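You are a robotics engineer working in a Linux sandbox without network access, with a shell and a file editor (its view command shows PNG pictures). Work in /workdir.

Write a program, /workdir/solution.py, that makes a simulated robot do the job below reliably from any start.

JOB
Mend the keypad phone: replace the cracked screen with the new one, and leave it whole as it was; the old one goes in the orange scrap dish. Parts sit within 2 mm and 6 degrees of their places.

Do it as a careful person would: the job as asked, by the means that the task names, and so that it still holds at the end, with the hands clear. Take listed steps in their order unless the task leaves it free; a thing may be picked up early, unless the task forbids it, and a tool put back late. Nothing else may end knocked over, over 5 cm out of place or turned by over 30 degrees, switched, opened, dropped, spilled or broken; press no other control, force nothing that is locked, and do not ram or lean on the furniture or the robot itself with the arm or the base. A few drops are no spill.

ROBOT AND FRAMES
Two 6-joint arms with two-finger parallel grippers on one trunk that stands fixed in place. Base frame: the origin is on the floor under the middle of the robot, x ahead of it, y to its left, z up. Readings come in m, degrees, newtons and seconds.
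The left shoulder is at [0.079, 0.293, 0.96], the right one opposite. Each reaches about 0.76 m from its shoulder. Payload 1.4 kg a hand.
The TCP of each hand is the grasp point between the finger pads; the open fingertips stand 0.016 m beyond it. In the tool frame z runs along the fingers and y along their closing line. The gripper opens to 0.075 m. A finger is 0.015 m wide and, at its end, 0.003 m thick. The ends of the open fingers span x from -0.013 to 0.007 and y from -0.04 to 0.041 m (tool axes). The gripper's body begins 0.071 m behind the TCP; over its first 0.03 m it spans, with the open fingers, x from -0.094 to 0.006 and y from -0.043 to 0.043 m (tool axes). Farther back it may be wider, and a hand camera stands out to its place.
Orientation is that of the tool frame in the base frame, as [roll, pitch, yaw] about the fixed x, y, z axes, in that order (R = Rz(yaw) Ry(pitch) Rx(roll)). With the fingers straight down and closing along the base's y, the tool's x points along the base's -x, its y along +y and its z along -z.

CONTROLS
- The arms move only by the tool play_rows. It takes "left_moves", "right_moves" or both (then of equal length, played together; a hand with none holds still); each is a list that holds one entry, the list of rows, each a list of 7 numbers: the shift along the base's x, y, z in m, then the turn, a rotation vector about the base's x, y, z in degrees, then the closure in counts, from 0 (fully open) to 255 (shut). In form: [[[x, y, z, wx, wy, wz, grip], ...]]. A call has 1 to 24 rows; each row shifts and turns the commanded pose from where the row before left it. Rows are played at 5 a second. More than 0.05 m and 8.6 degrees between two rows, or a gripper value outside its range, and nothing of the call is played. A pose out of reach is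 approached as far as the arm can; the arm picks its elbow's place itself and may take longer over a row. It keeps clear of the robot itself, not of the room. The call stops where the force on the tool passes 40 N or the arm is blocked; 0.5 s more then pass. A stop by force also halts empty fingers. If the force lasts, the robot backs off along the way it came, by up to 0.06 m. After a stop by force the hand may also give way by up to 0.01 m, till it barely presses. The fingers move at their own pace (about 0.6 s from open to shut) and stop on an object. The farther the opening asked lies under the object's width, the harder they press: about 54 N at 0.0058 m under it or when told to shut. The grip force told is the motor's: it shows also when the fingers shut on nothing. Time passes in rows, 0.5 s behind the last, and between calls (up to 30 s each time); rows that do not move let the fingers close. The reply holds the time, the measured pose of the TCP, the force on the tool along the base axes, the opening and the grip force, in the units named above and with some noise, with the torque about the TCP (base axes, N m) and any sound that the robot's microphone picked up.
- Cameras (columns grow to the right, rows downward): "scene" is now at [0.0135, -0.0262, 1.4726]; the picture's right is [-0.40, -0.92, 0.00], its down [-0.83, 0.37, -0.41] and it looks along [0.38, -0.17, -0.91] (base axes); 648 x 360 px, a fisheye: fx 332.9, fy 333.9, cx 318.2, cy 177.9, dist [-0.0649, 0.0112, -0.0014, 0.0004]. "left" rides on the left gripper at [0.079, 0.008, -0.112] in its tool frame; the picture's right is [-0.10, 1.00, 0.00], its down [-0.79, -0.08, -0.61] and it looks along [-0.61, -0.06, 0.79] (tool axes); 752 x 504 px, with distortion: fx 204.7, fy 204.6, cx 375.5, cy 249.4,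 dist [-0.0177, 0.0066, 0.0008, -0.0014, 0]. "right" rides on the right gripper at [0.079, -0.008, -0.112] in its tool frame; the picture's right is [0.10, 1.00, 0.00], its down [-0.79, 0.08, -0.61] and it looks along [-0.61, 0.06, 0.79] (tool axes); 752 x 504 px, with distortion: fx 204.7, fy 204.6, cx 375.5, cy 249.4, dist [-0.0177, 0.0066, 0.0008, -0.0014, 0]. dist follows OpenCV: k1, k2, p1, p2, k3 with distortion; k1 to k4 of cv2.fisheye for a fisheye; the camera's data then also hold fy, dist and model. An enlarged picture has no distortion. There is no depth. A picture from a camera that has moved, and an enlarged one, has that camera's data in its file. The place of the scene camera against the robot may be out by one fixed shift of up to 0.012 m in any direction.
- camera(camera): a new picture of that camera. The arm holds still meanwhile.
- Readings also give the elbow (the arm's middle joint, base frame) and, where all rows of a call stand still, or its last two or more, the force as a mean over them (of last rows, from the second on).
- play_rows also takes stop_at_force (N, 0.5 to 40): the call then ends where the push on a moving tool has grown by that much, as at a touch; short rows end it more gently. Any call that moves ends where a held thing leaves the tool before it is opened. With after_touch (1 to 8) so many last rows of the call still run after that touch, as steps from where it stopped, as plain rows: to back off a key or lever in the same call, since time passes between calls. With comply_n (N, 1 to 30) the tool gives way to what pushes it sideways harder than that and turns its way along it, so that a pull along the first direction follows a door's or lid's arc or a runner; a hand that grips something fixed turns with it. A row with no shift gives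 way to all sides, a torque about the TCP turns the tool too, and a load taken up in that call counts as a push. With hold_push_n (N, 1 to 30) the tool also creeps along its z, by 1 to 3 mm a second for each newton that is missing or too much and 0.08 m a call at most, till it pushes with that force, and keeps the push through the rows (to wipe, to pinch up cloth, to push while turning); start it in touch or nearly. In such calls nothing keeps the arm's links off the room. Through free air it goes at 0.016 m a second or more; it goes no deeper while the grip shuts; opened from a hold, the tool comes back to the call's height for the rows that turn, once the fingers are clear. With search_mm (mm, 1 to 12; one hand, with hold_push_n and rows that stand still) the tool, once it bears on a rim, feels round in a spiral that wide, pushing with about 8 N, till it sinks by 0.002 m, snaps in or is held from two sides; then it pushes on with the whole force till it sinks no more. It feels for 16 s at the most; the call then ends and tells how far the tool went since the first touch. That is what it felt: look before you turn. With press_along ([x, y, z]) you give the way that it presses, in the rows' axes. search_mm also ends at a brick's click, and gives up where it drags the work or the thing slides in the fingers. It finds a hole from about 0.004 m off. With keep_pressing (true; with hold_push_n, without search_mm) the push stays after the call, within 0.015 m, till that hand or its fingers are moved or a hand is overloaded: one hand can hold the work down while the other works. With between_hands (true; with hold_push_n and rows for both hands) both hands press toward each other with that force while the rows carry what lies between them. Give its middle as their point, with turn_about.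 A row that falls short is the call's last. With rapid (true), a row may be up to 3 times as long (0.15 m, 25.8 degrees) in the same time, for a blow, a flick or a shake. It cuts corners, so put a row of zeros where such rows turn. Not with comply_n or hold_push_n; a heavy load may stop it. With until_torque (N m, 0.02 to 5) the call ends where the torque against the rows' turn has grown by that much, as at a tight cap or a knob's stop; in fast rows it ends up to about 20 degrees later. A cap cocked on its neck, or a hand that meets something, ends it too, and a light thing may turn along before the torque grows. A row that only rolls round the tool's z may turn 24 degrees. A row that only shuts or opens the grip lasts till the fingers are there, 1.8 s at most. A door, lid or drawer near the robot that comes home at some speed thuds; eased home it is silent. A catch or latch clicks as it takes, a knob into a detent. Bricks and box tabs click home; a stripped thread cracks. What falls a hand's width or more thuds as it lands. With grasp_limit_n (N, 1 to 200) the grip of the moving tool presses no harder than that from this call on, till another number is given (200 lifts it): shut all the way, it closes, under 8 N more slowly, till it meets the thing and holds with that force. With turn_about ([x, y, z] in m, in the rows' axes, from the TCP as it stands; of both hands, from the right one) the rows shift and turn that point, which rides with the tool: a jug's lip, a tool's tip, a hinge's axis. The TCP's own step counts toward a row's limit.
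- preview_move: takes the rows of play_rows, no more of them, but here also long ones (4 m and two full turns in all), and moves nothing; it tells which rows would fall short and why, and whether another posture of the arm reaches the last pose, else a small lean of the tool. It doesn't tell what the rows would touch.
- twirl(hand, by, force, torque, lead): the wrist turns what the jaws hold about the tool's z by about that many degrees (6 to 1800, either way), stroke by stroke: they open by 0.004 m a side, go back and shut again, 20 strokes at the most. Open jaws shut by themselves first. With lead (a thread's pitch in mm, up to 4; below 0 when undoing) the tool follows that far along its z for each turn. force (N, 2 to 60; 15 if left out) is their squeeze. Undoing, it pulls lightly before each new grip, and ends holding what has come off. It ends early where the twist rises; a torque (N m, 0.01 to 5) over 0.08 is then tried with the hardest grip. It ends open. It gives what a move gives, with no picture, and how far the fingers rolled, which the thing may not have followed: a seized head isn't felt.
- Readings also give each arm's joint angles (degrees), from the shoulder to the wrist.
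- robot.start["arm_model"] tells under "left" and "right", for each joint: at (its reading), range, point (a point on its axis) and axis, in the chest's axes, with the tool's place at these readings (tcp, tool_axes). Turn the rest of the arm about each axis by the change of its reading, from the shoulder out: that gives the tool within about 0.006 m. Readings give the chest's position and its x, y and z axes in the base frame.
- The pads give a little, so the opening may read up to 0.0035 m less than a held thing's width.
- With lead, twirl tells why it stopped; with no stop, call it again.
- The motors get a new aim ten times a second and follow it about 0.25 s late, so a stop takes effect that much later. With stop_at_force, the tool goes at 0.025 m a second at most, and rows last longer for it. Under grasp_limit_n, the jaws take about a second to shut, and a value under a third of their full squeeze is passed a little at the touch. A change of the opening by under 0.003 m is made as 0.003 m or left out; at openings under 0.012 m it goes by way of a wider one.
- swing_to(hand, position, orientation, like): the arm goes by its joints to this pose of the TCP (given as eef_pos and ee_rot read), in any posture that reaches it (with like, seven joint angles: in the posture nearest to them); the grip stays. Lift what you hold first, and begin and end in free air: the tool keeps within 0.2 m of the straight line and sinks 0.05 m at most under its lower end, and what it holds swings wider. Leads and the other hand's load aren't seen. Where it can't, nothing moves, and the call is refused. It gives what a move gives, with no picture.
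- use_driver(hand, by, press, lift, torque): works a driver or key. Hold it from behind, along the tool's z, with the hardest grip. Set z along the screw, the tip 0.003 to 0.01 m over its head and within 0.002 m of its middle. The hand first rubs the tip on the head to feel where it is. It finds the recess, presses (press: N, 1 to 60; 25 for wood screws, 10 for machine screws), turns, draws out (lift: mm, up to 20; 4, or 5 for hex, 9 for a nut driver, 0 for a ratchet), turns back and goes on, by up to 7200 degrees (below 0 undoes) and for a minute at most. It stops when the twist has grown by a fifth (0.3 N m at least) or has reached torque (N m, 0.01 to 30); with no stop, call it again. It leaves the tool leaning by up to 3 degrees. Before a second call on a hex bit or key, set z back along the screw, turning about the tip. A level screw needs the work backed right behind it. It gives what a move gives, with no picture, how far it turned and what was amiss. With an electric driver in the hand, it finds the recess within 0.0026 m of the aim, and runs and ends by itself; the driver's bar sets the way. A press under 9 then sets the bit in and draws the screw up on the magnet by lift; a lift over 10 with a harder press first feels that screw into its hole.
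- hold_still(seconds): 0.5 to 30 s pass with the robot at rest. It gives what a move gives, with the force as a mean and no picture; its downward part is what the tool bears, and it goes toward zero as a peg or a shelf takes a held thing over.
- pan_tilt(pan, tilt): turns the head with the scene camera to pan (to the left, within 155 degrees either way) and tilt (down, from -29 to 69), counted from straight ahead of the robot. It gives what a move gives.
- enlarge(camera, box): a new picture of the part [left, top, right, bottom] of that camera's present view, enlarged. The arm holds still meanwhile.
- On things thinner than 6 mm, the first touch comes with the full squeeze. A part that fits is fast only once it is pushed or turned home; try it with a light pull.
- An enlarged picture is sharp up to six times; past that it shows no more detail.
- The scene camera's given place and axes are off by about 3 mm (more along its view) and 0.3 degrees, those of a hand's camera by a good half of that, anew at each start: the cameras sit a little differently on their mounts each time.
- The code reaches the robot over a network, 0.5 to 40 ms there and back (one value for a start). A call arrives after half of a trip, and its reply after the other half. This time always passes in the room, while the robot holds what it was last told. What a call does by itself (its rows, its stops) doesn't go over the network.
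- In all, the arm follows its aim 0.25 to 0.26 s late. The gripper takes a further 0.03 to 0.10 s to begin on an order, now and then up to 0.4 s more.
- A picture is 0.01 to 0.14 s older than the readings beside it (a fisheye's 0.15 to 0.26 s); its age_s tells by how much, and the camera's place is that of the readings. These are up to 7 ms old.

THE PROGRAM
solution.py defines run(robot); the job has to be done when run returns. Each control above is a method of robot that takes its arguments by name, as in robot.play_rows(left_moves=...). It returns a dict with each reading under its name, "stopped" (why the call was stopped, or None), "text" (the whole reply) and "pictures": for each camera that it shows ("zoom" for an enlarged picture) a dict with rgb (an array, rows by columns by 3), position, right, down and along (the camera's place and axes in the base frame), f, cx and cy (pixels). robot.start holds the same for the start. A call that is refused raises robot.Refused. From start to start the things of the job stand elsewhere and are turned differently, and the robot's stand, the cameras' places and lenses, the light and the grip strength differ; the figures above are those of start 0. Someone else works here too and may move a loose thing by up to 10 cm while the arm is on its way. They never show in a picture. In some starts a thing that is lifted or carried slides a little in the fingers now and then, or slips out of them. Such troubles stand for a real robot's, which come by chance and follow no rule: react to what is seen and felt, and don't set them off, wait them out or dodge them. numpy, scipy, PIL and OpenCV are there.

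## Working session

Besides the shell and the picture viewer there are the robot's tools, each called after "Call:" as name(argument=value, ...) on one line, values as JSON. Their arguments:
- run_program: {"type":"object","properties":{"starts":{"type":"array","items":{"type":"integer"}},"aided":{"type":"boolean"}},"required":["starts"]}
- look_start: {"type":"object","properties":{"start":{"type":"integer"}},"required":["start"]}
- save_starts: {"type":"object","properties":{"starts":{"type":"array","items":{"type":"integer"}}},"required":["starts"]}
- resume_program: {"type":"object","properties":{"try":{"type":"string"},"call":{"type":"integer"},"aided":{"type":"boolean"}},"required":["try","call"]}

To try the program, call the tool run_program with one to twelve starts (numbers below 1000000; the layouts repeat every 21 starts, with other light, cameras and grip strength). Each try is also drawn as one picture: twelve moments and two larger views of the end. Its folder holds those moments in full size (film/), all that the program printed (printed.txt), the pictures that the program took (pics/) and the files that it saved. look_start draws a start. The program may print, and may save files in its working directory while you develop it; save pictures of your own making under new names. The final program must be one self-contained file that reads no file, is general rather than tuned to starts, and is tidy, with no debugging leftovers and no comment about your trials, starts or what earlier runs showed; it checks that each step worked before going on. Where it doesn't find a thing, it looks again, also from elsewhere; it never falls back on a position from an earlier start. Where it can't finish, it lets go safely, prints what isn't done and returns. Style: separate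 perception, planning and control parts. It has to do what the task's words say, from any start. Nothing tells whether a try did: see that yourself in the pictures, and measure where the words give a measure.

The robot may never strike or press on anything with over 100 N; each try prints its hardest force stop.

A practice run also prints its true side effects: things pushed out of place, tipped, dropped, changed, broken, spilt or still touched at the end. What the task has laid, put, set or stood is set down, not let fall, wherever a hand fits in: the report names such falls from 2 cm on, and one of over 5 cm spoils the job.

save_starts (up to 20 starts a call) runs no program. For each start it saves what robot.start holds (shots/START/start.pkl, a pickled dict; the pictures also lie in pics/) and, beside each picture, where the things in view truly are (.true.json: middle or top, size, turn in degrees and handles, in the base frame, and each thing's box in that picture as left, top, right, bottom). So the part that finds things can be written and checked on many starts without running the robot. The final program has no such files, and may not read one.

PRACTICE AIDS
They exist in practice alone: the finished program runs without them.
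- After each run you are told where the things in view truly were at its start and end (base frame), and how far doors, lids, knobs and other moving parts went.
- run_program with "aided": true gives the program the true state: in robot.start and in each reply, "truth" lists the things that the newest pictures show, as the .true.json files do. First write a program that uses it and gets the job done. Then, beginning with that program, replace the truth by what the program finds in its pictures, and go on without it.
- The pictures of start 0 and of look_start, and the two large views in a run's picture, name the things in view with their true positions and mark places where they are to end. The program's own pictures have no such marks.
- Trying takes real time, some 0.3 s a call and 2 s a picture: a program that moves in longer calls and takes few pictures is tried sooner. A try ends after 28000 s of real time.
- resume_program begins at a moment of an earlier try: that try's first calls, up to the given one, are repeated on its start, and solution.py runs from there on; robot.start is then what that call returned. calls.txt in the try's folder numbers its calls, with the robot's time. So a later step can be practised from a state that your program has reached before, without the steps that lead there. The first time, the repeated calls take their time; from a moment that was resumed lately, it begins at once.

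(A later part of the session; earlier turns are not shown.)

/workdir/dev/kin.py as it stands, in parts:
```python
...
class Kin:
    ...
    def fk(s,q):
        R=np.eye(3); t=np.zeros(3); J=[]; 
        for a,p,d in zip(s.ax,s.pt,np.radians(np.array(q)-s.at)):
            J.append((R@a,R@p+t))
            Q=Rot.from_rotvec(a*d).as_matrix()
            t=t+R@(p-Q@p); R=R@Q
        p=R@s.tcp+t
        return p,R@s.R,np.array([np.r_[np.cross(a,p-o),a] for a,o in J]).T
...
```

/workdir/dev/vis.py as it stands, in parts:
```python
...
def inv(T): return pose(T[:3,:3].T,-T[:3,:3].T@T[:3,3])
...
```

Call:
run_program(starts=[2])

```text
start 2: the program ran to its end; ended at 532 s after 176 calls; force stops 0; side effects: none; picture: runs/017_start2/film.png
truly, at the start (base frame, m): new screen middle [0.446, 0.132, 0.766], turned -86.0 degrees; keypad middle [0.388, 0.0, 0.786], turned -90.0 degrees; front cover middle [0.415, 0.0, 0.784], turned -90.0 degrees; cracked screen middle [0.442, 0.0, 0.783], turned -90.0 degrees; orange scrap dish top [0.334, -0.184, 0.754], turned -124.0 degrees; screen rest middle [0.386, 0.162, 0.757], turned -86.0 degrees; scrap dish middle [0.334, -0.184, 0.76], turned -124.0 degrees; kitchen scale tare button middle [0.534, 0.065, 0.769], slid to -0.0 (shut 0.0, open 0.002); kitchen scale middle [0.62, 0.12, 0.759], turned -90.0 degrees
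truly, at the end (base frame, m): new screen middle [0.446, 0.132, 0.766], turned -86.0 degrees; keypad middle [0.388, 0.0, 0.786], turned -90.0 degrees; front cover middle [0.415, 0.0, 0.784], turned -90.0 degrees; cracked screen middle [0.442, 0.0, 0.783], turned -90.0 degrees; orange scrap dish top [0.334, -0.184, 0.754], turned -124.0 degrees; kitchen scale tare button middle [0.534, 0.065, 0.769], slid to -0.0 (shut 0.0, open 0.002); screen rest middle [0.386, 0.162, 0.757], turned -86.0 degrees; scrap dish middle [0.334, -0.184, 0.76], turned -124.0 degrees; kitchen scale middle [0.62, 0.12, 0.759], turned -90.0 degrees; glue cap middle [0.704, -0.175, 0.763], turned -122.0 degrees; glue tube middle [0.753, -0.198, 0.763], turned -123.0 degrees; scrap parts tub middle [0.81, 0.025, 0.77], turned -90.0 degrees; precision screwdriver middle [0.641, -0.317, 0.758], turned -57.0 degrees; silicone work mat middle [0.678, -0.302, 0.751], turned -90.0 degrees; good parts tub middle [0.81, 0.15, 0.77], turned -90.0 degrees; tweezers middle [0.635, -0.381, 0.757], turned 22.0 degrees
truly, parts that move: kitchen scale tare button slides from 0 (shut) to 2 (open) mm: -0 at the start, -0 to -0 on the way, -0 at the end; tweezer leg turns from 0 (shut) to 3 (open) degrees: -0 at the start, -0 to -0 on the way, -0 at the end
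0.5 [0.1  0.15 0.12] [0.02 0.01 0.01]
1 [0.11 0.15 0.04] [0.03 0.03 0.02]
2 [0.19 0.07 0.17] [0.01 0.01 0.01]
4 [0.13 0.14 0.07] [0.01 0.01 0.01]
time_s: 62.8
left_eef_pos: [0.4331, -0.0131, 0.8423]
left_ee_rot: [-178.8, 18.4, 176.3]
left_force: [-0.8, 1.4, -0.2]
left_mean force: [-0.74, 0.91, 0.14]
left_torque: [-0.02, 0.02, -0.01]
left_opening: 0.075
left_gripper_force: 0.1
left_joint angles: [40.4, 46.2, 0.0, 70.7, 47.4, 99.9, 35.2]
left_elbow: [0.22, 0.1631, 1.143]
right_eef_pos: [0.254, -0.2794, 1.03]
right_ee_rot: [-180.0, 0.0, -180.0]
right_force: [0.4, -0.8, 0.6]
right_mean force: [0.75, 0.27, 0.13]
right_torque: [-0.02, -0.04, 0.0]
right_opening: 0.075
right_gripper_force: 0.0
right_joint angles: [5.0, -6.3, 0.0, 99.1, 87.1, 90.0, 5.0]
right_elbow: [0.0509, -0.301, 1.222]
chest position: [0.0002, -0.0, 0.9601]
chest axes: [[1.0, 0.0, 0.0], [0.0, 1.0, 0.0], [0.0, 0.0, 1.0]]
head pan, tilt: [-10.3, 59.6]
```

```bash
cd /workdir; cat > dev/t10.py <<'EOF'
import sys; sys.path.insert(0,'/workdir/dev')
from vis import *; from kin import *
D=pickle.load(open('runs/017_start2/id.pkl','rb')); st=pickle.load(open('shots/2/start.pkl','rb')); K=Kin(st,'left')
q=np.array([d['joint angles'] for d in D])[:,K.idx]; F=np.array([d['mean force'] for d in D]); M=np.array([d['torque'] for d in D]); c=np.array([d['c'] for d in D])
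P=np.array([d['eef_pos'] for d in D])*1000; R=Rot.from_euler('xyz',[d['ee_rot'] for d in D],degrees=True); w=(R*R[0].inv()).as_rotvec(degrees=True)
J=K.fk(q.mean(0))[2]; tau=-np.c_[F,M]@J
Jd=J*np.pi/180; Jd[:3]*=1000; Jd[3:]*=180/np.pi; print(Jd)
qc=c@np.linalg.inv(Jd).T; qq=np.c_[P-P[0],w]@np.linalg.inv(Jd).T; print('q from pose vs read',(qq-(q-q[0])).std(0))
q=q-q[0]
print('tau sd',tau.std(0),'max',tau.max(0),'min',tau.min(0),'mean',tau.mean(0))
lag=qc-q
for i in range(6):
    s=slice(40,None)
    A=np.c_[qc[s,i],-q[s,i],np.ones(110)]; b=np.linalg.lstsq(A,tau[s,i],rcond=None)[0]; print(i,'kp',b[:2]*180/np.pi,'res',(tau[s,i]-A@b).std(),'corr',np.corrcoef(lag[s,i],tau[s,i])[0,1])
for i in list(range(0,40))+list(range(60,90)): print(i,'qc',qc[i],'q',q[i],'tau',tau[i],'P',P[i]-P[0])
EOF
python dev/t10.py
```

```text
[[-5.45 -1.6  -4.04 -3.22  1.89 -0.06]
 [-6.5   1.37  3.44  2.75  2.24 -0.77]
 [-0.   -8.13 -4.82 -0.55  0.07  0.01]
 [ 0.    0.65  0.65  0.65  0.73 -0.32]
 [ 0.    0.76  0.76  0.76 -0.62  0.04]
 [-1.    0.   -0.   -0.    0.27  0.95]]
q from pose vs read [0.03 0.05 0.07 0.06 0.04 0.04]
tau sd [0.08 0.28 0.59 0.45 0.03 0.05] max [0.22 0.45 1.25 1.02 0.1  0.14] min [-0.28 -0.68 -1.09 -0.86 -0.09 -0.14] mean [ 0.01 -0.07 -0.03  0.    0.   -0.  ]
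0 kp [13.9   0.26] res 0.07461344348690888 corr 0.2870925435878872
1 kp [-27.16 -34.07] res 0.27104633421724134 corr -0.4691007232553744
2 kp [39.76 20.25] res 0.5496407221660382 corr 0.3468016063990491
3 kp [-21.09  -7.69] res 0.4577631073565004 corr -0.2515801994295992
4 kp [-0.16 -0.02] res 0.03531219861009023 corr -0.016579181002913272
5 kp [5.74 5.39] res 0.05775078037736302 corr 0.2584288404968603
0 qc [0. 0. 0. 0. 0. 0.] q [0. 0. 0. 0. 0. 0.] tau [ 0.11 -0.09 -0.3  -0.28 -0.02  0.05] P [0. 0. 0.]
1 qc [ 0.   -0.01 -0.01  0.02  0.    0.  ] q [0. 0. 0. 0. 0. 0.] tau [ 0.04 -0.01 -0.28 -0.28  0.    0.06] P [0. 0. 0.]
2 qc [0. 0. 0. 0. 0. 0.] q [0.1 0.  0.  0.  0.  0. ] tau [ 0.07  0.1  -0.   -0.08 -0.01  0.07] P [-0.1 -0.4  0. ]
3 qc [ 0.   -0.01 -0.01  0.02  0.    0.  ] q [ 0.1  0.   0.3 -0.1  0.   0. ] tau [ 0.2   0.34  0.56  0.36 -0.01 -0.03] P [-1.   0.  -1.3]
4 qc [0. 0. 0. 0. 0. 0.] q [ 0.1  0.   0.3 -0.1  0.   0. ] tau [ 0.1   0.24  0.32  0.18  0.04 -0.04] P [-1.1  0.  -1.3]
5 qc [ 0.   -0.01 -0.01  0.02  0.    0.  ] q [ 0.1  0.   0.3 -0.3  0.   0. ] tau [ 0.05  0.1   0.24  0.17  0.02 -0.01] P [-0.7  0.1 -1.5]
6 qc [0. 0. 0. 0. 0. 0.] q [ 0.1  0.   0.3 -0.3  0.   0. ] tau [ 0.01  0.13  0.27  0.19  0.04 -0.03] P [-0.7  0.2 -1.5]
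7 qc [ 0.   -0.01 -0.01  0.02  0.    0.  ] q [ 0.1  0.   0.4 -0.3  0.   0. ] tau [-0.02  0.11  0.2   0.14  0.03 -0.02] P [-0.8  0.2 -1.6]
8 qc [0. 0. 0. 0. 0. 0.] q [ 0.1  0.   0.4 -0.3  0.   0. ] tau [ 0.08  0.15  0.21  0.13  0.   -0.01] P [-0.8  0.2 -1.6]
9 qc [ 0.   -0.01 -0.01  0.02  0.    0.  ] q [ 0.1  0.   0.4 -0.3  0.   0. ] tau [ 0.02  0.12  0.22  0.16  0.03 -0.04] P [-0.8  0.2 -1.6]
10 qc [0. 0. 0. 0. 0. 0.] q [ 0.1  0.   0.4 -0.3  0.   0. ] tau [ 0.1   0.01  0.09  0.08 -0.02 -0.  ] P [-0.8  0.2 -1.6]
11 qc [ 0.   -0.01 -0.01  0.02  0.    0.  ] q [ 0.1  0.   0.4 -0.3  0.   0. ] tau [ 0.03  0.06  0.16  0.12 -0.01  0.02] P [-0.8  0.2 -1.6]
12 qc [0. 0. 0. 0. 0. 0.] q [ 0.1  0.   0.4 -0.3  0.   0. ] tau [ 0.03  0.04  0.12  0.07 -0.02 -0.01] P [-0.8  0.2 -1.6]
13 qc [ 0.   -0.01 -0.01  0.02  0.    0.  ] q [ 0.1  0.   0.4 -0.3  0.   0. ] tau [ 0.14  0.13  0.17  0.11 -0.03 -0.01] P [-0.9  0.2 -1.6]
14 qc [0. 0. 0. 0. 0. 0.] q [ 0.1  0.   0.4 -0.3  0.   0. ] tau [-0.    0.09  0.08  0.03  0.03  0.02] P [-0.8  0.2 -1.7]
15 qc [ 0.   -0.01 -0.01  0.02  0.    0.  ] q [ 0.2  0.   0.4 -0.3  0.1  0. ] tau [ 0.06 -0.2  -0.46 -0.36 -0.    0.07] P [-1.1 -0.2 -1.7]
16 qc [0. 0. 0. 0. 0. 0.] q [ 0.2  0.   0.4 -0.3  0.1  0. ] tau [ 0.06 -0.19 -0.4  -0.3  -0.01  0.05] P [-1.1 -0.2 -1.7]
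17 qc [ 0.   -0.01 -0.01  0.02  0.    0.  ] q [ 0.2  0.   0.4 -0.3  0.1  0. ] tau [ 0.   -0.12 -0.28 -0.2   0.02  0.05] P [-1.  -0.3 -1.7]
18 qc [0. 0. 0. 0. 0. 0.] q [ 0.1  0.   0.4 -0.3  0.1  0. ] tau [ 0.04  0.2   0.36  0.26  0.   -0.07] P [-0.9  0.  -1.6]
19 qc [ 0.   -0.01 -0.01  0.02  0.    0.  ] q [ 0.2  0.   0.5 -0.4  0.1  0. ] tau [ 0.04  0.24  0.57  0.43 -0.03 -0.  ] P [-1.2  0.  -2.2]
20 qc [0. 0. 0. 0. 0. 0.] q [ 0.1  0.   0.7 -0.6  0.1  0. ] tau [ 0.01  0.33  0.6   0.44  0.03 -0.06] P [-1.4  0.6 -3.3]
21 qc [ 0.   -0.01 -0.01  0.02  0.    0.  ] q [ 0.1  0.   0.8 -0.5  0.1  0. ] tau [-0.02  0.32  0.74  0.58  0.03 -0.06] P [-1.6  0.6 -3.3]
22 qc [0. 0. 0. 0. 0. 0.] q [ 0.2  0.   0.8 -0.6  0.1  0. ] tau [ 0.08 -0.13 -0.06 -0.   -0.02 -0.04] P [-1.8  0.3 -3.3]
23 qc [ 0.   -0.01 -0.01  0.02  0.    0.  ] q [ 0.1  0.   0.6 -0.5  0.1  0. ] tau [ 0.11 -0.45 -0.78 -0.54  0.02  0.06] P [-1.4  0.2 -2.6]
24 qc [0. 0. 0. 0. 0. 0.] q [ 0.1  0.   0.6 -0.5  0.1  0. ] tau [ 0.12 -0.27 -0.46 -0.32 -0.02  0.06] P [-1.3  0.2 -2.5]
25 qc [ 0.   -0.01 -0.01  0.02  0.    0.  ] q [ 0.1  0.   0.6 -0.5  0.1  0. ] tau [-0.01 -0.1  -0.07  0.    0.02  0.01] P [-1.2  0.2 -2.5]
26 qc [0. 0. 0. 0. 0. 0.] q [ 0.1  0.   0.6 -0.5  0.1  0. ] tau [ 0.09 -0.19 -0.2  -0.11 -0.03  0.03] P [-1.2  0.2 -2.4]
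27 qc [ 0.   -0.01 -0.01  0.02  0.    0.  ] q [ 0.1  0.   0.6 -0.5  0.1  0. ] tau [-0.02 -0.1  -0.12 -0.08  0.   -0.02] P [-1.2  0.1 -2.4]
28 qc [0. 0. 0. 0. 0. 0.] q [ 0.1  0.   0.6 -0.5  0.1  0. ] tau [-0.    0.   -0.03 -0.02  0.04  0.  ] P [-1.2  0.1 -2.4]
29 qc [ 0.   -0.01 -0.01  0.02  0.    0.  ] q [ 0.1  0.   0.6 -0.5  0.1  0. ] tau [-0.04 -0.1  -0.08 -0.03  0.04 -0.04] P [-1.1  0.1 -2.3]
30 qc [0. 0. 0. 0. 0. 0.] q [ 0.1  0.   0.6 -0.5  0.1  0. ] tau [-0.04 -0.22 -0.31 -0.18  0.03 -0.01] P [-1.1  0.1 -2.3]
31 qc [ 0.   -0.01 -0.01  0.02  0.    0.  ] q [ 0.1  0.   0.6 -0.5  0.1  0. ] tau [-0.09 -0.19 -0.26 -0.15  0.07 -0.  ] P [-1.   0.1 -2.2]
32 qc [0. 0. 0. 0. 0. 0.] q [ 0.1  0.   0.6 -0.5  0.1  0. ] tau [ 0.04 -0.1  -0.19 -0.14 -0.04  0.01] P [-1.   0.  -2.2]
33 qc [ 0.   -0.01 -0.01  0.02  0.    0.  ] q [ 0.1  0.   0.6 -0.5  0.1  0. ] tau [-0.03 -0.18 -0.23 -0.12  0.03  0.02] P [-1.   0.  -2.2]
34 qc [0. 0. 0. 0. 0. 0.] q [ 0.1  0.   0.6 -0.5  0.1  0. ] tau [ 0.06 -0.04 -0.11 -0.07  0.02  0.01] P [-0.9  0.  -2.1]
35 qc [ 0.   -0.01 -0.01  0.02  0.    0.  ] q [ 0.1  0.   0.6 -0.5  0.1  0. ] tau [ 0.04 -0.19 -0.2  -0.1   0.03 -0.04] P [-0.9 -0.1 -2.1]
36 qc [0. 0. 0. 0. 0. 0.] q [ 0.1  0.   0.5 -0.5  0.1  0. ] tau [ 0.07 -0.15 -0.25 -0.18  0.02 -0.01] P [-0.9 -0.1 -2.1]
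37 qc [ 0.   -0.01 -0.01  0.02  0.    0.  ] q [ 0.1  0.   0.5 -0.5  0.1  0. ] tau [-0.07 -0.12 -0.2  -0.15  0.01  0.02] P [-0.8 -0.3 -2.1]
38 qc [0. 0. 0. 0. 0. 0.] q [ 0.1  0.   0.5 -0.5  0.1  0. ] tau [ 0.02 -0.25 -0.34 -0.2  -0.01  0.04] P [-0.7 -0.3 -2. ]
39 qc [ 0.   -0.01 -0.01  0.02  0.    0.  ] q [ 0.1  0.   0.5 -0.5  0.1  0. ] tau [ 0.01 -0.17 -0.26 -0.17  0.01  0.02] P [-0.6 -0.3 -1.9]
60 qc [-0.18 -0.42  0.43 -0.25 -0.35  0.16] q [ 0.  -0.2  0.2 -0.3  0.1  0.4] tau [-0.05  0.37  0.55  0.37 -0.02 -0.03] P [ 1.2 -0.1  0.6]
61 qc [-0.05 -0.91  1.65 -1.24 -0.23  0.27] q [-0.1 -0.4  2.2 -1.8  0.1  0.4] tau [-0.02  0.28  0.85  0.71  0.01 -0.12] P [-1.7  2.3 -5.8]
62 qc [-0.19 -0.33  0.55 -0.11 -0.15  0.33] q [-0.1 -0.4  1.1 -0.9  0.1  0.4] tau [-0.01 -0.35 -0.64 -0.46 -0.04  0.06] P [-0.3  1.8 -1.9]
63 qc [-0.05 -0.75  1.17 -0.18 -0.04  0.4 ] q [ 0.  -0.4  1.5 -0.9  0.1  0.4] tau [ 0.01  0.08  0.43  0.39  0.02 -0.06] P [-1.9  2.4 -3. ]
64 qc [ 0.02 -0.39  1.26 -0.82  0.17  0.56] q [ 0.  -0.4  1.5 -1.2  0.1  0.4] tau [ 0.02  0.36  0.3   0.1  -0.03 -0.04] P [-1.6  1.6 -3.8]
65 qc [-0.01 -0.37  1.37 -1.12 -0.08  0.03] q [ 0.  -0.4  1.6 -1.3  0.1  0.1] tau [ 0.05  0.17  0.09 -0.03 -0.05 -0.04] P [-1.3  1.5 -3.9]
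66 qc [-0.22 -0.38  1.63 -1.64 -0.65 -0.11] q [ 0.  -0.4  2.  -2.  -0.1  0.1] tau [ 0.06 -0.08 -0.26 -0.22 -0.03  0.06] P [-1.1  1.1 -5.6]
67 qc [-0.11 -0.51  0.94 -0.75 -0.57 -0.39] q [ 0.  -0.4  1.9 -1.8 -0.1 -0.2] tau [-0.02 -0.41 -0.57 -0.36  0.02  0.02] P [-1.4  1.2 -5.1]
68 qc [-0.34 -0.12 -0.17  0.22 -0.58 -0.4 ] q [-0.1 -0.4  0.7 -0.7 -0.2 -0.2] tau [ 0.03 -0.43 -1.05 -0.79 -0.06  0.06] P [0.9 0.7 0.5]
69 qc [-0.09 -0.01  0.3  -0.55  0.11 -0.33] q [ 0.  -0.2  0.4 -0.7  0.2 -0.2] tau [-0.01  0.37  0.21 -0.01  0.04  0.  ] P [ 1.4 -0.3 -0.2]
70 qc [ 0.07 -0.04  0.06 -0.28  0.18  0.01] q [ 0.2 -0.1  0.4 -0.6  0.2 -0.1] tau [ 0.22 -0.38 -0.81 -0.6  -0.09  0.09] P [ 0.3 -1.3 -0.3]
71 qc [ 0.03 -0.85  1.45 -1.3   0.25 -0.39] q [ 0.1 -0.4  2.1 -1.9  0.3 -0.1] tau [-0.06  0.25  0.8   0.65  0.07 -0.09] P [-2.   1.4 -5.6]
72 qc [ 0.12 -0.34  0.68 -0.83  0.66 -0.46] q [ 0.1 -0.4  1.2 -1.3  0.5 -0.5] tau [ 0.04 -0.37 -0.62 -0.42  0.01  0.01] P [ 0.4  1.1 -1.8]
73 qc [ 0.13 -0.76  1.68 -1.64  0.66 -0.14] q [ 0.2 -0.4  2.  -2.   0.6 -0.1] tau [-0.02  0.18  0.6   0.48  0.03 -0.02] P [-0.4  1.  -4.6]
74 qc [ 0.02 -0.6   1.28 -1.42  0.38  0.21] q [ 0.2 -0.5  2.4 -2.5  0.6  0.2] tau [ 0.14 -0.12  0.07  0.12 -0.05  0.01] P [-0.7  0.9 -6. ]
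75 qc [-0.16 -0.64  1.55 -1.39  0.39  0.08] q [ 0.1 -0.5  2.2 -2.   0.6  0.1] tau [-0.03 -0.07 -0.07 -0.03  0.03 -0.07] P [-0.8  2.1 -4.9]
76 qc [ 0.15  0.19  0.22 -0.33  0.78 -0.35] q [ 0.3 -0.5  1.7 -1.5  0.7 -0.1] tau [ 0.19 -0.12 -0.49 -0.44 -0.05  0.03] P [-0.9  1.1 -3.1]
77 qc [ 0.12  0.36 -0.13  0.23  0.63 -0.29] q [ 0.3  0.   0.7 -0.6  0.7 -0.1] tau [ 0.06 -0.38 -0.87 -0.66 -0.01  0.09] P [-0.6  0.7 -2.2]
78 qc [ 0.05  0.41 -0.14  0.13  0.09  0.29] q [ 0.3  0.1  0.4 -0.5  0.7  0.4] tau [ 0.11 -0.06 -0.27 -0.24 -0.07  0.03] P [-0.4 -0.2 -2.5]
79 qc [ 0.35 -0.36  1.78 -1.9   0.38  0.14] q [ 0.4 -0.1  2.3 -2.2  0.8  0.2] tau [ 0.07  0.19  0.54  0.43 -0.02 -0.03] P [-3.   0.6 -8.7]
80 qc [ 0.04  0.22  0.06 -0.37 -0.14  0.05] q [ 0.2 -0.1  1.1 -1.4  0.4  0.2] tau [-0.03 -0.39 -0.81 -0.61  0.02  0.07] P [ 0.1 -0.7 -2.9]
81 qc [-0.27 -0.47  1.29 -1.08 -0.44 -0.19] q [ 0.  -0.2  1.8 -1.8  0.2  0. ] tau [-0.28  0.45  1.25  1.02  0.06 -0.14] P [-0.8  1.3 -5.9]
82 qc [-0.09 -0.04  0.1  -0.23 -0.01 -0.07] q [ 0.  -0.2  0.9 -1.   0.2  0. ] tau [ 0.01 -0.53 -0.93 -0.64 -0.04  0.02] P [ 0.1  0.7 -2.1]
83 qc [-0.18 -0.79  1.72 -1.35  0.02 -0.28] q [ 0.  -0.2  1.1 -1.   0.2 -0.1] tau [-0.21  0.3   0.66  0.49  0.05 -0.04] P [ 0.1  1.4 -2.7]
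84 qc [-0.13 -0.94  2.15 -1.86  0.14 -0.45] q [ 0.1 -0.6  2.9 -2.3  0.3 -0.2] tau [-0.07  0.25  0.9   0.77  0.03 -0.13] P [-2.8  3.3 -7.5]
85 qc [-0.44 -0.66  1.84 -2.09 -0.09 -0.64] q [-0.1 -0.5  2.7 -2.4  0.3 -0.4] tau [-0.   -0.38 -0.58 -0.37  0.   -0.01] P [-0.8  3.9 -7.3]
86 qc [-0.17  0.11  0.69 -1.12  0.14 -0.46] q [ 0.  -0.4  1.6 -1.8  0.3 -0.3] tau [-0.   -0.43 -1.09 -0.86  0.    0.08] P [ 0.7  1.3 -3.4]
87 qc [ 0.01  0.19  1.34 -1.97  0.25 -0.49] q [ 0.1  0.   1.6 -2.1  0.3 -0.3] tau [ 0.06  0.09  0.07  0.   -0.03 -0.  ] P [ 0.8  0.  -5.7]
88 qc [-0.14 -0.1   1.77 -2.06 -0.17 -0.2 ] q [ 0.1  0.   2.1 -2.4  0.3 -0.3] tau [-0.05  0.41  0.62  0.38  0.02 -0.06] P [-0.6  1.3 -8.2]
89 qc [ 0.02 -0.49  2.11 -2.05  0.22  0.11] q [ 0.2 -0.2  2.8 -2.6  0.4  0.1] tau [-0.04  0.23  0.87  0.74 -0.01 -0.05] P [ -2.4   2.1 -10.1]
```

```bash
cd /workdir; sed -i '$d' dev/t10.py; cat >> dev/t10.py <<'EOF'
az=np.arctan2(P[0,1]-293,P[0,0]-79); Rz=Rot.from_euler('z',-az).as_matrix()
Wr=np.c_[F@Rz.T,M@Rz.T][40:]
print('wrench sd (radial,tang,z)',Wr.std(0)); print(np.corrcoef(Wr.T))
dq=np.diff(qq,axis=0)[39:]
S=np.tanh(dq/.1); A=np.c_[S,np.ones(len(S))]; B=np.linalg.lstsq(A,Wr,rcond=None)[0]; print('sign reg'); print(B.T,(Wr-A@B).std(0))
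A=np.c_[lag[40:],np.ones(len(S))]; B=np.linalg.lstsq(A,Wr,rcond=None)[0]; print('lag reg'); print(B.T,(Wr-A@B).std(0))
Jr=np.r_[Rz@J[:3],Rz@J[3:]]; print('-J^-T'); print(-np.linalg.inv(Jr).T); print(Jr)
for i in range(6):
    s=slice(40,None); k=np.abs(dq[:,i])>.15
    e=(qc-qq)[s,i]; print(i,'moved',k.sum(),'lag when +',e[dq[:,i]>.15].mean(),e[dq[:,i]>.15].std(),'lag when -',e[dq[:,i]<-.15].mean(),e[dq[:,i]<-.15].std())
EOF
python dev/t10.py | tail -48
```

```text
q from pose vs read [0.03 0.05 0.07 0.06 0.04 0.04]
tau sd [0.08 0.28 0.59 0.45 0.03 0.05] max [0.22 0.45 1.25 1.02 0.1  0.14] min [-0.28 -0.68 -1.09 -0.86 -0.09 -0.14] mean [ 0.01 -0.07 -0.03  0.    0.   -0.  ]
0 kp [13.9   0.26] res 0.07461344348690888 corr 0.2870925435878872
1 kp [-27.16 -34.07] res 0.27104633421724134 corr -0.4691007232553744
2 kp [39.76 20.25] res 0.5496407221660382 corr 0.3468016063990491
3 kp [-21.09  -7.69] res 0.4577631073565004 corr -0.2515801994295992
4 kp [-0.16 -0.02] res 0.03531219861009023 corr -0.016579181002913272
5 kp [5.74 5.39] res 0.05775078037736302 corr 0.2584288404968603
wrench sd (radial,tang,z) [2.13 0.17 0.35 0.02 0.03 0.02]
[[ 1.   -0.19  0.15 -0.12  0.51 -0.06]
 [-0.19  1.   -0.1  -0.11 -0.19 -0.26]
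 [ 0.15 -0.1   1.    0.06  0.39  0.03]
 [-0.12 -0.11  0.06  1.   -0.2   0.18]
 [ 0.51 -0.19  0.39 -0.2   1.   -0.11]
 [-0.06 -0.26  0.03  0.18 -0.11  1.  ]]
sign reg
[[ 0.96 -0.46  1.55 -0.01 -0.33 -0.13  0.12]
 [ 0.12  0.01 -0.    0.03 -0.02  0.04  0.  ]
 [-0.06  0.3   0.05 -0.18  0.08 -0.03 -0.16]
 [-0.01  0.    0.01  0.   -0.01 -0.    0.  ]
 [ 0.01  0.    0.   -0.01  0.   -0.    0.  ]
 [-0.   -0.01 -0.   -0.    0.   -0.02  0.  ]] [1.37 0.14 0.29 0.02 0.03 0.02]
lag reg
[[ 2.89 -5.28 -0.83 -0.48  1.08 -2.79  0.14]
 [ 0.58  0.07 -0.06 -0.04  0.08  0.09  0.1 ]
 [-0.06  0.63  0.48 -0.23  0.24 -0.22  0.36]
 [ 0.02  0.02  0.   -0.01 -0.04  0.01  0.  ]
 [ 0.02 -0.02 -0.03 -0.05  0.02  0.    0.02]
 [-0.02  0.01  0.    0.01  0.01 -0.06 -0.  ]] [1.42 0.15 0.24 0.02 0.03 0.02]
-J^-T
[[-0.01 -4.33  7.69 -3.36 -0.   -0.01]
 [ 2.11  0.08 -0.16  0.45  0.57  2.06]
 [ 0.    1.08  2.16 -3.25  0.   -0.  ]
 [-0.36 -0.   -0.01  0.01 -1.06 -0.08]
 [-0.   -1.02  1.94 -1.92 -0.01 -0.  ]
 [-0.02 -0.07  0.14 -0.24 -0.28 -1.  ]]
[[ 0.01 -0.12 -0.3  -0.24 -0.    0.03]
 [-0.49 -0.   -0.   -0.    0.17 -0.04]
 [ 0.   -0.47 -0.28 -0.03  0.    0.  ]
 [ 0.   -0.01 -0.01 -0.01  0.96 -0.27]
 [ 0.    1.    1.    1.    0.01 -0.18]
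 [-1.    0.   -0.   -0.    0.27  0.95]]
0 moved 18 lag when + -0.09466356557162799 0.06850113162115702 lag when - -0.18972507760671473 0.06714752266339909
1 moved 27 lag when + 0.3145759571605524 0.2656139481701574 lag when - -0.16272530582763967 0.19011070372750868
2 moved 77 lag when + -0.6294468555500367 0.42037578216202404 lag when - -0.8482127308643121 0.4073986574062932
3 moved 78 lag when + 0.9464586207884411 0.30157904228974836 lag when - 0.6149390591493801 0.32280694937782956
4 moved 25 lag when + -0.09615828847560946 0.1753890716692188 lag when - -0.46306688486808895 0.1545244155579611
5 moved 34 lag when + 0.015570174301022735 0.12901564103633392 lag when - -0.10833732961604098 0.13071510363403363
```

```bash
cd /workdir; cat >> dev/t10.py <<'EOF'
Fr=(F@Rz.T)[:,0]
e=(qq-qc)[:,2]
for k in (0,.05,.1,.15):
    n=e+k*Fr
    for nm,s in (('small',slice(0,40)),('rand',slice(40,None))):
        v=n[s]-n[s].mean(); print(k,nm,'sd',v.std().round(2),'step sd',np.diff(v).std().round(2),'acf',[round(np.corrcoef(v[:-j],v[j:])[0,1],2) for j in (1,2,3,5,8)])
print(np.round(np.diff(e+.1*Fr),2))
print(np.round(np.linalg.norm(np.diff(c[:,:3],axis=0),axis=1),1))
EOF
python dev/t10.py | tail -22; cat runs/010_start2/printed.txt | cut -c1-200
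```

```text
1 moved 27 lag when + 0.3145759571605524 0.2656139481701574 lag when - -0.16272530582763967 0.19011070372750868
2 moved 77 lag when + -0.6294468555500367 0.42037578216202404 lag when - -0.8482127308643121 0.4073986574062932
3 moved 78 lag when + 0.9464586207884411 0.30157904228974836 lag when - 0.6149390591493801 0.32280694937782956
4 moved 25 lag when + -0.09615828847560946 0.1753890716692188 lag when - -0.46306688486808895 0.1545244155579611
5 moved 34 lag when + 0.015570174301022735 0.12901564103633392 lag when - -0.10833732961604098 0.13071510363403363
0 small sd 0.21 step sd 0.09 acf [np.float64(0.91), np.float64(0.79), np.float64(0.59), np.float64(0.31), np.float64(0.33)]
0 rand sd 0.43 step sd 0.5 acf [np.float64(0.33), np.float64(0.13), np.float64(0.08), np.float64(-0.08), np.float64(0.02)]
0.05 small sd 0.21 step sd 0.11 acf [np.float64(0.86), np.float64(0.66), np.float64(0.38), np.float64(0.07), np.float64(0.15)]
0.05 rand sd 0.41 step sd 0.48 acf [np.float64(0.32), np.float64(0.16), np.float64(0.15), np.float64(-0.02), np.float64(0.05)]
0.1 small sd 0.23 step sd 0.14 acf [np.float64(0.8), np.float64(0.5), np.float64(0.14), np.float64(-0.14), np.float64(0.04)]
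0.1 rand sd 0.42 step sd 0.5 acf [np.float64(0.28), np.float64(0.16), np.float64(0.19), np.float64(0.02), np.float64(0.09)]
0.15 small sd 0.26 step sd 0.18 acf [np.float64(0.75), np.float64(0.36), np.float64(-0.05), np.float64(-0.28), np.float64(-0.01)]
0.15 rand sd 0.45 step sd 0.57 acf [np.float64(0.22), np.float64(0.15), np.float64(0.21), np.float64(0.02), np.float64(0.13)]
[-0.    0.15  0.46 -0.17  0.22  0.02  0.04 -0.02  0.03 -0.15  0.03 -0.02  0.03 -0.06 -0.17  0.01 -0.02  0.23  0.27  0.19  0.15 -0.26 -0.31  0.03  0.1  -0.05 -0.01 -0.    0.13 -0.09 -0.01 -0.03  0.13
 -0.04 -0.02 -0.03 -0.07 -0.09 -0.02  0.09  0.01 -0.4   0.39  0.37 -0.15  0.61 -0.89 -0.29  0.91  0.05 -0.78  0.68  0.35 -0.07 -0.42 -0.16 -0.46  0.25 -0.7   0.08  0.97 -0.32  0.04 -0.17 -0.08  0.01
  0.53 -0.34 -0.5   0.06  0.98 -0.72  0.17  0.68 -0.38  0.4  -0.6  -0.11  0.33  0.    0.07 -0.29 -1.12  1.7  -0.51  0.   -0.39  0.34  0.41 -0.15  0.33  0.12 -0.68 -0.02  0.41 -0.61 -0.18  0.73 -0.14
 -0.26  0.57 -0.74  0.81 -0.5   0.44 -0.27  0.02 -0.39  0.85  0.42 -0.44 -0.74  0.67 -0.42 -0.    0.03 -0.18 -0.25  0.47 -0.06  0.07 -0.49  0.83 -0.4  -0.25 -0.33 -0.1   0.42 -0.95  0.55  0.59 -0.35
  0.2   0.29 -0.44 -0.23 -0.47 -0.13  0.31  0.47  0.21 -0.33  0.43 -0.05  0.49 -1.01  0.96 -0.43 -0.19]
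[0.1 0.1 0.1 0.1 0.1 0.1 0.1 0.1 0.1 0.1 0.1 0.1 0.1 0.1 0.1 0.1 0.1 0.1 0.1 0.1 0.1 0.1 0.1 0.1 0.1 0.1 0.1 0.1 0.1 0.1 0.1 0.1 0.1 0.1 0.1 0.1 0.1 0.1 0.1 0.9 2.1 3.3 1.3 1.3 1.4 1.8 1.9 2.  2.
 2.9 2.1 2.1 2.3 1.7 2.  3.  2.2 2.5 2.8 1.5 1.9 1.4 2.3 3.4 0.7 1.2 3.9 2.7 2.8 1.8 1.8 1.3 1.3 1.2 2.5 1.6 0.9 1.5 2.4 3.2 2.9 2.6 2.7 0.6 2.9 2.1 3.5 1.2 1.9 2.8 1.4 2.7 1.7 1.  1.6 1.4 2.  3.2
 0.6 3.7 1.8 1.9 1.2 1.8 1.4 2.3 3.5 1.1 0.7 2.8 1.8 1.9 1.3 2.2 1.1 1.4 1.7 4.6 1.1 1.3 3.1 2.1 1.8 2.  1.6 3.8 2.3 1.5 2.9 2.6 1.1 2.4 1.5 2.7 1.5 0.9 0.8 2.9 1.4 2.  1.8 1.  4.  2.2 2.1 2.6 2.1
 2.1 1.6]
zero step sd [0.03 0.04 0.02] pos sd [0.06 0.1  0.05] F sd [0.46 0.58 0.44] net [ 0.2 -0.3  0.1]
[[ 0.   0.   0.   0.   0.   0.   0.1  0.1  0.1  0.1  0.1  0.1  0.1  0.1  0.1  0.1  0.2]
 [ 0.   0.   0.   0.  -0.1 -0.1 -0.1 -0.1 -0.1 -0.2 -0.2 -0.2 -0.2 -0.2 -0.3 -0.3 -0.3]
 [ 0.   0.   0.   0.   0.   0.   0.1  0.1  0.1  0.1  0.1  0.1  0.1  0.1  0.1  0.1  0.1]]
+-0.01 step sd [0.02 0.03 0.  ] pos sd [0.04 0.08 0.  ] F sd [0.46 0.41 0.43] net [ 0.1 -0.2  0. ]
[[ 0.   0.   0.   0.   0.   0.   0.   0.   0.   0.   0.   0.   0.   0.1  0.1  0.1  0.1]
 [ 0.   0.   0.   0.  -0.1 -0.1 -0.1 -0.1 -0.1 -0.1 -0.2 -0.2 -0.2 -0.2 -0.2 -0.2 -0.2]
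 [ 0.   0.   0.   0.   0.   0.   0.   0.   0.   0.   0.   0.   0.   0.   0.   0.   0. ]]
+-0.05 step sd [0.11 0.17 0.18] pos sd [0.15 0.21 0.25] F sd [0.93 1.17 0.33] net [ 0.2 -0.2 -0.4]
[[ 0.   0.  -0.1 -0.1 -0.1 -0.1 -0.1  0.2  0.2  0.4  0.2  0.2  0.2  0.2  0.2  0.2  0.2]
 [ 0.   0.   0.1  0.1  0.1  0.1  0.1  0.4  0.3  0.5  0.   0.  -0.2 -0.2 -0.2 -0.2 -0.2]
 [ 0.   0.   0.1  0.1  0.1  0.1  0.1  0.4  0.2 -0.3 -0.1 -0.1 -0.4 -0.4 -0.4 -0.4 -0.4]]
+-0.2 step sd [0.2  0.18 0.23] pos sd [0.36 0.24 0.4 ] F sd [1.3  1.41 0.62] net [ 0.7 -0.4  0.4]
[[ 0.   0.1  0.1  0.   0.   0.   0.2  0.1  0.1 -0.2  0.2  0.2  0.7  0.8  1.   0.9  0.7]
 [ 0.   0.   0.  -0.1 -0.1 -0.1  0.3  0.5  0.5  0.2  0.1  0.1 -0.2 -0.3 -0.1 -0.1 -0.4]
 [ 0.  -0.1 -0.1  0.  -0.1  0.1 -0.3 -0.6 -0.6 -0.6 -0.4 -0.3  0.3  0.5  0.7  0.5  0.4]]
+-0.5 step sd [0.21 0.24 0.21] pos sd [0.37 0.21 0.35] F sd [0.98 1.16 0.54] net [-1.2  0.6 -1.5]
[[ 0.  -0.5 -0.5 -0.8 -0.7 -0.7 -0.7 -1.  -0.9 -0.6 -0.9 -1.2 -1.3 -1.3 -1.4 -1.4 -1.2]
 [ 0.   0.4  0.4 -0.1  0.   0.   0.  -0.3  0.   0.3  0.   0.1  0.1  0.1  0.2  0.2  0.6]
 [ 0.  -0.5 -0.6 -0.6 -0.8 -0.7 -0.7 -0.5 -0.9 -0.7 -1.1 -1.  -1.1 -1.1 -1.3 -1.2 -1.5]]
5x0.05 step sd [0.43 0.48 0.3 ] pos sd [0.39 0.32 0.28] F sd [2.74 2.72 0.59] net [1.  0.5 0.4]
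[[ 0.   0.1 -0.1  0.4  0.9  0.1 -0.1 -0.1 -0.1 -0.1  0.   0.   0.4  1.   0.1  0.6  1. ]
 [ 0.   0.3 -0.2 -0.2  0.2  0.1  0.   0.   0.   0.   0.  -0.1  0.2  1.  -0.3 -0.4  0.5]
 [ 0.  -0.2  0.   0.7  0.7  0.4  0.1  0.1  0.   0.   0.   0.   0.   0.5  0.2  0.7  0.4]]
0.5 then zeros step sd [0.23 0.17 0.24] pos sd [0.4  0.2  0.49] F sd [1.02 0.88 0.59] net [-1.3 -0.4 -0.7]
[[ 0.  -0.4 -0.7 -0.7 -0.7 -0.7 -1.4 -1.3 -1.4 -1.5 -1.3 -1.3 -1.1 -0.9 -1.1 -1.1 -1.3]
 [ 0.  -0.4 -0.7 -0.7 -0.7 -0.6 -0.3 -0.2 -0.3 -0.4 -0.3 -0.3 -0.1 -0.3 -0.3 -0.3 -0.4]
 [ 0.   0.3  0.2  0.2  0.2  0.2 -0.5 -0.6 -1.  -1.  -1.  -1.  -0.9 -0.5 -0.7 -0.7 -0.7]]
rot 0.05 step sd [0.29 0.25 0.18] pos sd [0.27 0.26 0.26] F sd [1.71 1.5  0.5 ] net [ 0.7 -0.4  0.7]
[[ 0.   0.   0.   0.   0.   0.1  0.2  0.2  0.2  0.2  0.3  0.3  0.3 -0.4 -0.2  0.7  0.7]
 [ 0.   0.   0.   0.   0.   0.   0.   0.   0.   0.1  0.1  0.   0.  -0.9 -0.5 -0.4 -0.4]
 [ 0.   0.  -0.1 -0.1 -0.1 -0.1  0.   0.   0.  -0.1 -0.1 -0.1 -0.1  0.5  0.3  0.6  0.7]]
grip step sd [0.24 0.29 0.11] pos sd [0.14 0.18 0.11] F sd [0.82 0.82 0.52] net [-0.1 -0.3  0.2]
[[ 0.   0.   0.2 -0.3  0.2  0.2  0.   0.1 -0.1  0.1  0.2  0.   0.1 -0.1  0.1  0.2 -0.1]
 [ 0.   0.  -0.1 -0.3  0.4  0.1 -0.2  0.  -0.3 -0.1  0.1 -0.2  0.  -0.3 -0.1  0.1 -0.3]
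 [ 0.   0.   0.   0.4  0.3  0.3  0.3  0.3  0.2  0.3  0.3  0.2  0.2  0.2  0.2  0.2  0.2]]
down .3 step sd [0.34 0.42 0.38] pos sd [0.41 0.48 1.98] F sd [2.05 1.76 0.53] net [ 0.8  0.4 -6. ]
[[ 0.   0.2  0.2  1.   0.3  0.5  0.4  0.4 -0.6 -0.5 -0.5 -0.2 -0.4 -0.4 -0.2  0.1  0.1 -0.1  0.2  0.1  0.2  0.2 -0.5 -0.4  0.1  0.3  0.6  0.6  0.6  0.6  0.8]
 [ 0.   0.2  0.2  1.6  0.7  0.6  0.6  0.7  1.   1.3  1.3  1.7  1.4  1.4  0.9  1.   1.4  1.   1.3  1.3  1.3  1.3  0.5  0.6 -0.1  0.4  0.5  0.5  0.5  0.5  0.4]
 [ 0.   0.   0.  -0.7 -0.3 -0.3 -0.5 -0.5 -1.9 -2.6 -2.7 -3.  -2.8 -2.8 -2.8 -3.3 -4.  -3.7 -4.4 -4.3 -4.3 -4.3 -5.  -4.9 -4.8 -5.2 -5.6 -5.6 -5.6 -5.7 -6. ]]
y .3 step sd [0.41 0.45 0.6 ] pos sd [0.74 2.94 2.51] F sd [1.85 1.49 0.46] net [-1.4  9.3 -8. ]
[[ 0.   0.   0.   0.6  0.4 -0.4 -1.5 -1.6 -1.6 -1.4 -1.4 -1.2 -1.2 -1.6 -2.  -1.8 -1.8 -1.1 -1.3 -1.3 -1.5 -1.5 -1.5 -2.4 -2.2 -2.3 -1.4 -1.4 -1.  -1.3 -1.4]
 [ 0.   0.  -0.3  0.3  0.2  1.   2.   2.   2.   2.7  2.7  3.   3.   4.7  4.6  4.6  4.6  5.6  5.5  5.5  6.2  6.2  6.2  6.7  7.2  7.7  8.4  8.2  8.7  9.3  9.3]
 [ 0.   0.  -0.4 -0.8 -0.7 -1.4 -3.3 -3.4 -3.4 -3.4 -3.4 -3.4 -3.4 -5.4 -6.3 -6.  -6.  -6.  -5.9 -6.  -6.  -6.1 -6.1 -7.4 -7.6 -7.4 -7.3 -7.  -6.7 -8.  -8. ]]
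x .3 step sd [0.44 0.59 0.45] pos sd [3.22 0.67 2.33] F sd [1.54 1.61 0.55] net [10.4 -1.   6.1]
[[ 0.   0.3  0.2  0.3  0.3  0.4  0.5  1.6  2.2  2.3  3.2  3.6  3.6  3.6  4.5  4.5  4.9  5.8  6.   6.   6.8  6.8  6.8  7.2  8.   8.1  7.7  9.2  9.1 10.1 10.4]
 [ 0.   0.5  0.3  0.4  0.4  0.4  0.5  0.2 -0.6 -0.5 -1.  -0.6 -0.6 -0.6 -1.3 -1.3 -0.9 -1.6 -1.5 -1.5 -0.6 -0.6 -0.5 -1.2 -0.3 -0.2 -1.6 -0.1 -0.2 -1.4 -1. ]
 [ 0.  -0.2  0.   0.1  0.1  0.1  0.4  1.4  2.5  2.5  3.1  3.3  3.3  3.3  4.6  4.6  4.6  5.9  6.   6.   6.   5.6  5.8  5.6  5.7  5.6  5.4  5.9  5.8  6.4  6.1]]
there and back 10 step sd [0.93 0.86 1.33] pos sd [0.65 0.71 0.99] F sd [1.28 1.35 0.54] net [-1.   1.2 -1.8]
[[ 0.  -0.3  1.1  1.1  0.6  0.4  1.2  0.1  1.2  1.3 -0.6  0.6  0.3  0.5 -0.2  0.5 -1. ]
 [ 0.  -0.4  0.3  0.9  0.5  0.2 -0.3 -0.2  0.9  1.1  2.3  0.3  0.6  0.3 -0.8  0.6  1.2]
 [ 0.   1.1  1.7  0.8 -0.2  0.5  2.4  0.   1.4  0.3 -1.4  0.2 -0.2  0.2  0.4  0.7 -1.8]]
there and back 10 slow step sd [0.62 0.44 0.91] pos sd [0.44 0.37 0.89] F sd [0.87 0.87 0.44] net [ 0.7 -0.3  4.1]
[[ 0.   0.7  0.3  0.4  0.7  0.6  0.2  0.7  0.6  1.8  0.7  1.1 -0.1  0.3  0.4  0.   0.7]
 [ 0.   0.3  0.4  0.   0.3 -0.1  0.6  0.  -0.1  0.5  0.5  0.2  0.6  1.   1.1  0.5 -0.3]
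 [ 0.   1.5  1.4  1.   1.2  2.2  0.9  1.5  1.9  3.2  1.7  2.   1.4  1.2  1.7  2.2  4.1]]
```

```bash
cd /workdir; sed -i '$d' dev/t10.py; sed -i '$d' dev/t10.py; cat >> dev/t10.py <<'EOF'
print('-----')
dc=np.diff(qc,axis=0)[39:]; pl=(qc-qq)[39:-1]; Y=np.diff(qq,axis=0)[39:]
for nm,X in (('dc',dc),('dc,pl',np.c_[dc,pl]),('dc,pl,Fr',np.c_[dc,pl,Fr[39:-1]]),('dc,Fr',np.c_[dc,Fr[39:-1]])):
    A=np.c_[X,np.ones(len(X))]; B=np.linalg.lstsq(A,Y,rcond=None)[0]; r=Y-A@B; print(nm,'res',r.std(0),'cart',(r@Jd.T).std(0)); print(B.T)
print(np.corrcoef(r.T))
sz=np.linalg.norm(np.diff(c[:,:3],axis=0),axis=1)[39:]
A=np.c_[dc,pl,Fr[39:-1],np.ones(110)]; r=Y-A@np.linalg.lstsq(A,Y,rcond=None)[0]
for lo,hi in((0,1.3),(1.3,2),(2,2.7),(2.7,9)):
    k=(sz>lo)&(sz<=hi); print(lo,hi,k.sum(),np.sqrt(((r[k]@Jd.T)**2).mean(0)),np.sqrt((r[k]**2).mean(0)))
EOF
python dev/t10.py | sed -n '/-----/,$p'
```

```text
-----
dc res [0.06 0.14 0.44 0.36 0.12 0.14] cart [0.79 0.69 1.49 0.14 0.14 0.12]
[[ 0.56  0.01  0.   -0.01 -0.04  0.01 -0.  ]
 [ 0.2   0.39  0.12  0.04 -0.1   0.02 -0.01]
 [ 0.66  0.03  0.95  0.23 -0.15 -0.09  0.  ]
 [-0.59  0.09 -0.11  0.52  0.11  0.04 -0.  ]
 [-0.13  0.05  0.03 -0.01  0.46 -0.02 -0.  ]
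 [-0.1  -0.06 -0.06 -0.1  -0.04  0.58 -0.  ]]
dc,pl res [0.05 0.11 0.32 0.26 0.09 0.11] cart [0.66 0.55 1.1  0.12 0.11 0.1 ]
[[ 0.62  0.01 -0.   -0.01 -0.03  0.01  0.26  0.01  0.03  0.02  0.02  0.04  0.04]
 [ 0.22  0.36  0.01 -0.02 -0.06  0.02  0.11  0.34  0.07  0.1  -0.01  0.02 -0.01]
 [ 0.1   0.01  1.05  0.33 -0.12 -0.03 -1.12 -0.2   0.51 -0.18  0.2  -0.11  0.43]
 [-0.12  0.09 -0.17  0.47  0.07 -0.01  0.72  0.12 -0.01  0.66 -0.13  0.03 -0.45]
 [-0.12  0.02  0.01 -0.    0.51 -0.01 -0.08 -0.01  0.07  0.04  0.34  0.14  0.1 ]
 [-0.07 -0.01 -0.03 -0.06 -0.04  0.65 -0.13  0.02  0.02 -0.02 -0.02  0.57  0.05]]
dc,pl,Fr res [0.05 0.11 0.32 0.26 0.09 0.11] cart [0.64 0.52 1.08 0.11 0.11 0.09]
[[ 0.62  0.01 -0.   -0.01 -0.03  0.01  0.26 -0.    0.03  0.02  0.02  0.04 -0.    0.04]
 [ 0.21  0.36  0.01 -0.02 -0.06  0.02  0.1   0.35  0.07  0.1  -0.01  0.03  0.   -0.01]
 [ 0.1  -0.02  1.02  0.31 -0.11 -0.02 -1.16 -0.06  0.53 -0.17  0.17 -0.05  0.03  0.43]
 [-0.12  0.08 -0.18  0.47  0.07 -0.01  0.72  0.13 -0.    0.66 -0.13  0.03  0.   -0.45]
 [-0.12  0.02  0.01 -0.    0.51 -0.01 -0.07 -0.03  0.06  0.03  0.34  0.13 -0.    0.11]
 [-0.07  0.01 -0.01 -0.04 -0.05  0.64 -0.09 -0.09  0.01 -0.03 -0.    0.53 -0.02  0.05]]
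dc,Fr res [0.06 0.13 0.42 0.35 0.12 0.13] cart [0.77 0.64 1.48 0.14 0.14 0.12]
[[ 0.56  0.01  0.   -0.01 -0.04  0.01 -0.   -0.  ]
 [ 0.18  0.42  0.11  0.04 -0.1   0.02 -0.03 -0.  ]
 [ 0.7  -0.06  0.97  0.22 -0.16 -0.08  0.07 -0.  ]
 [-0.61  0.14 -0.12  0.52  0.11  0.03 -0.04  0.  ]
 [-0.13  0.04  0.03 -0.01  0.45 -0.02  0.01 -0.  ]
 [-0.1  -0.05 -0.06 -0.1  -0.04  0.58 -0.01  0.  ]]
[[ 1.    0.09  0.04  0.03  0.66  0.48]
 [ 0.09  1.   -0.6   0.54 -0.01 -0.11]
 [ 0.04 -0.6   1.   -0.92  0.12  0.13]
 [ 0.03  0.54 -0.92  1.   -0.1  -0.08]
 [ 0.66 -0.01  0.12 -0.1   1.    0.41]
 [ 0.48 -0.11  0.13 -0.08  0.41  1.  ]]
0 1.3 21 [0.69 0.42 1.1  0.09 0.11 0.11] [0.05 0.1  0.34 0.27 0.08 0.14]
1.3 2 39 [0.65 0.47 0.93 0.1  0.1  0.09] [0.05 0.09 0.26 0.19 0.09 0.1 ]
2 2.7 27 [0.63 0.57 1.1  0.12 0.11 0.1 ] [0.05 0.1  0.31 0.23 0.1  0.11]
2.7 9 23 [0.6  0.6  1.25 0.13 0.12 0.07] [0.04 0.15 0.4  0.35 0.1  0.08]
```

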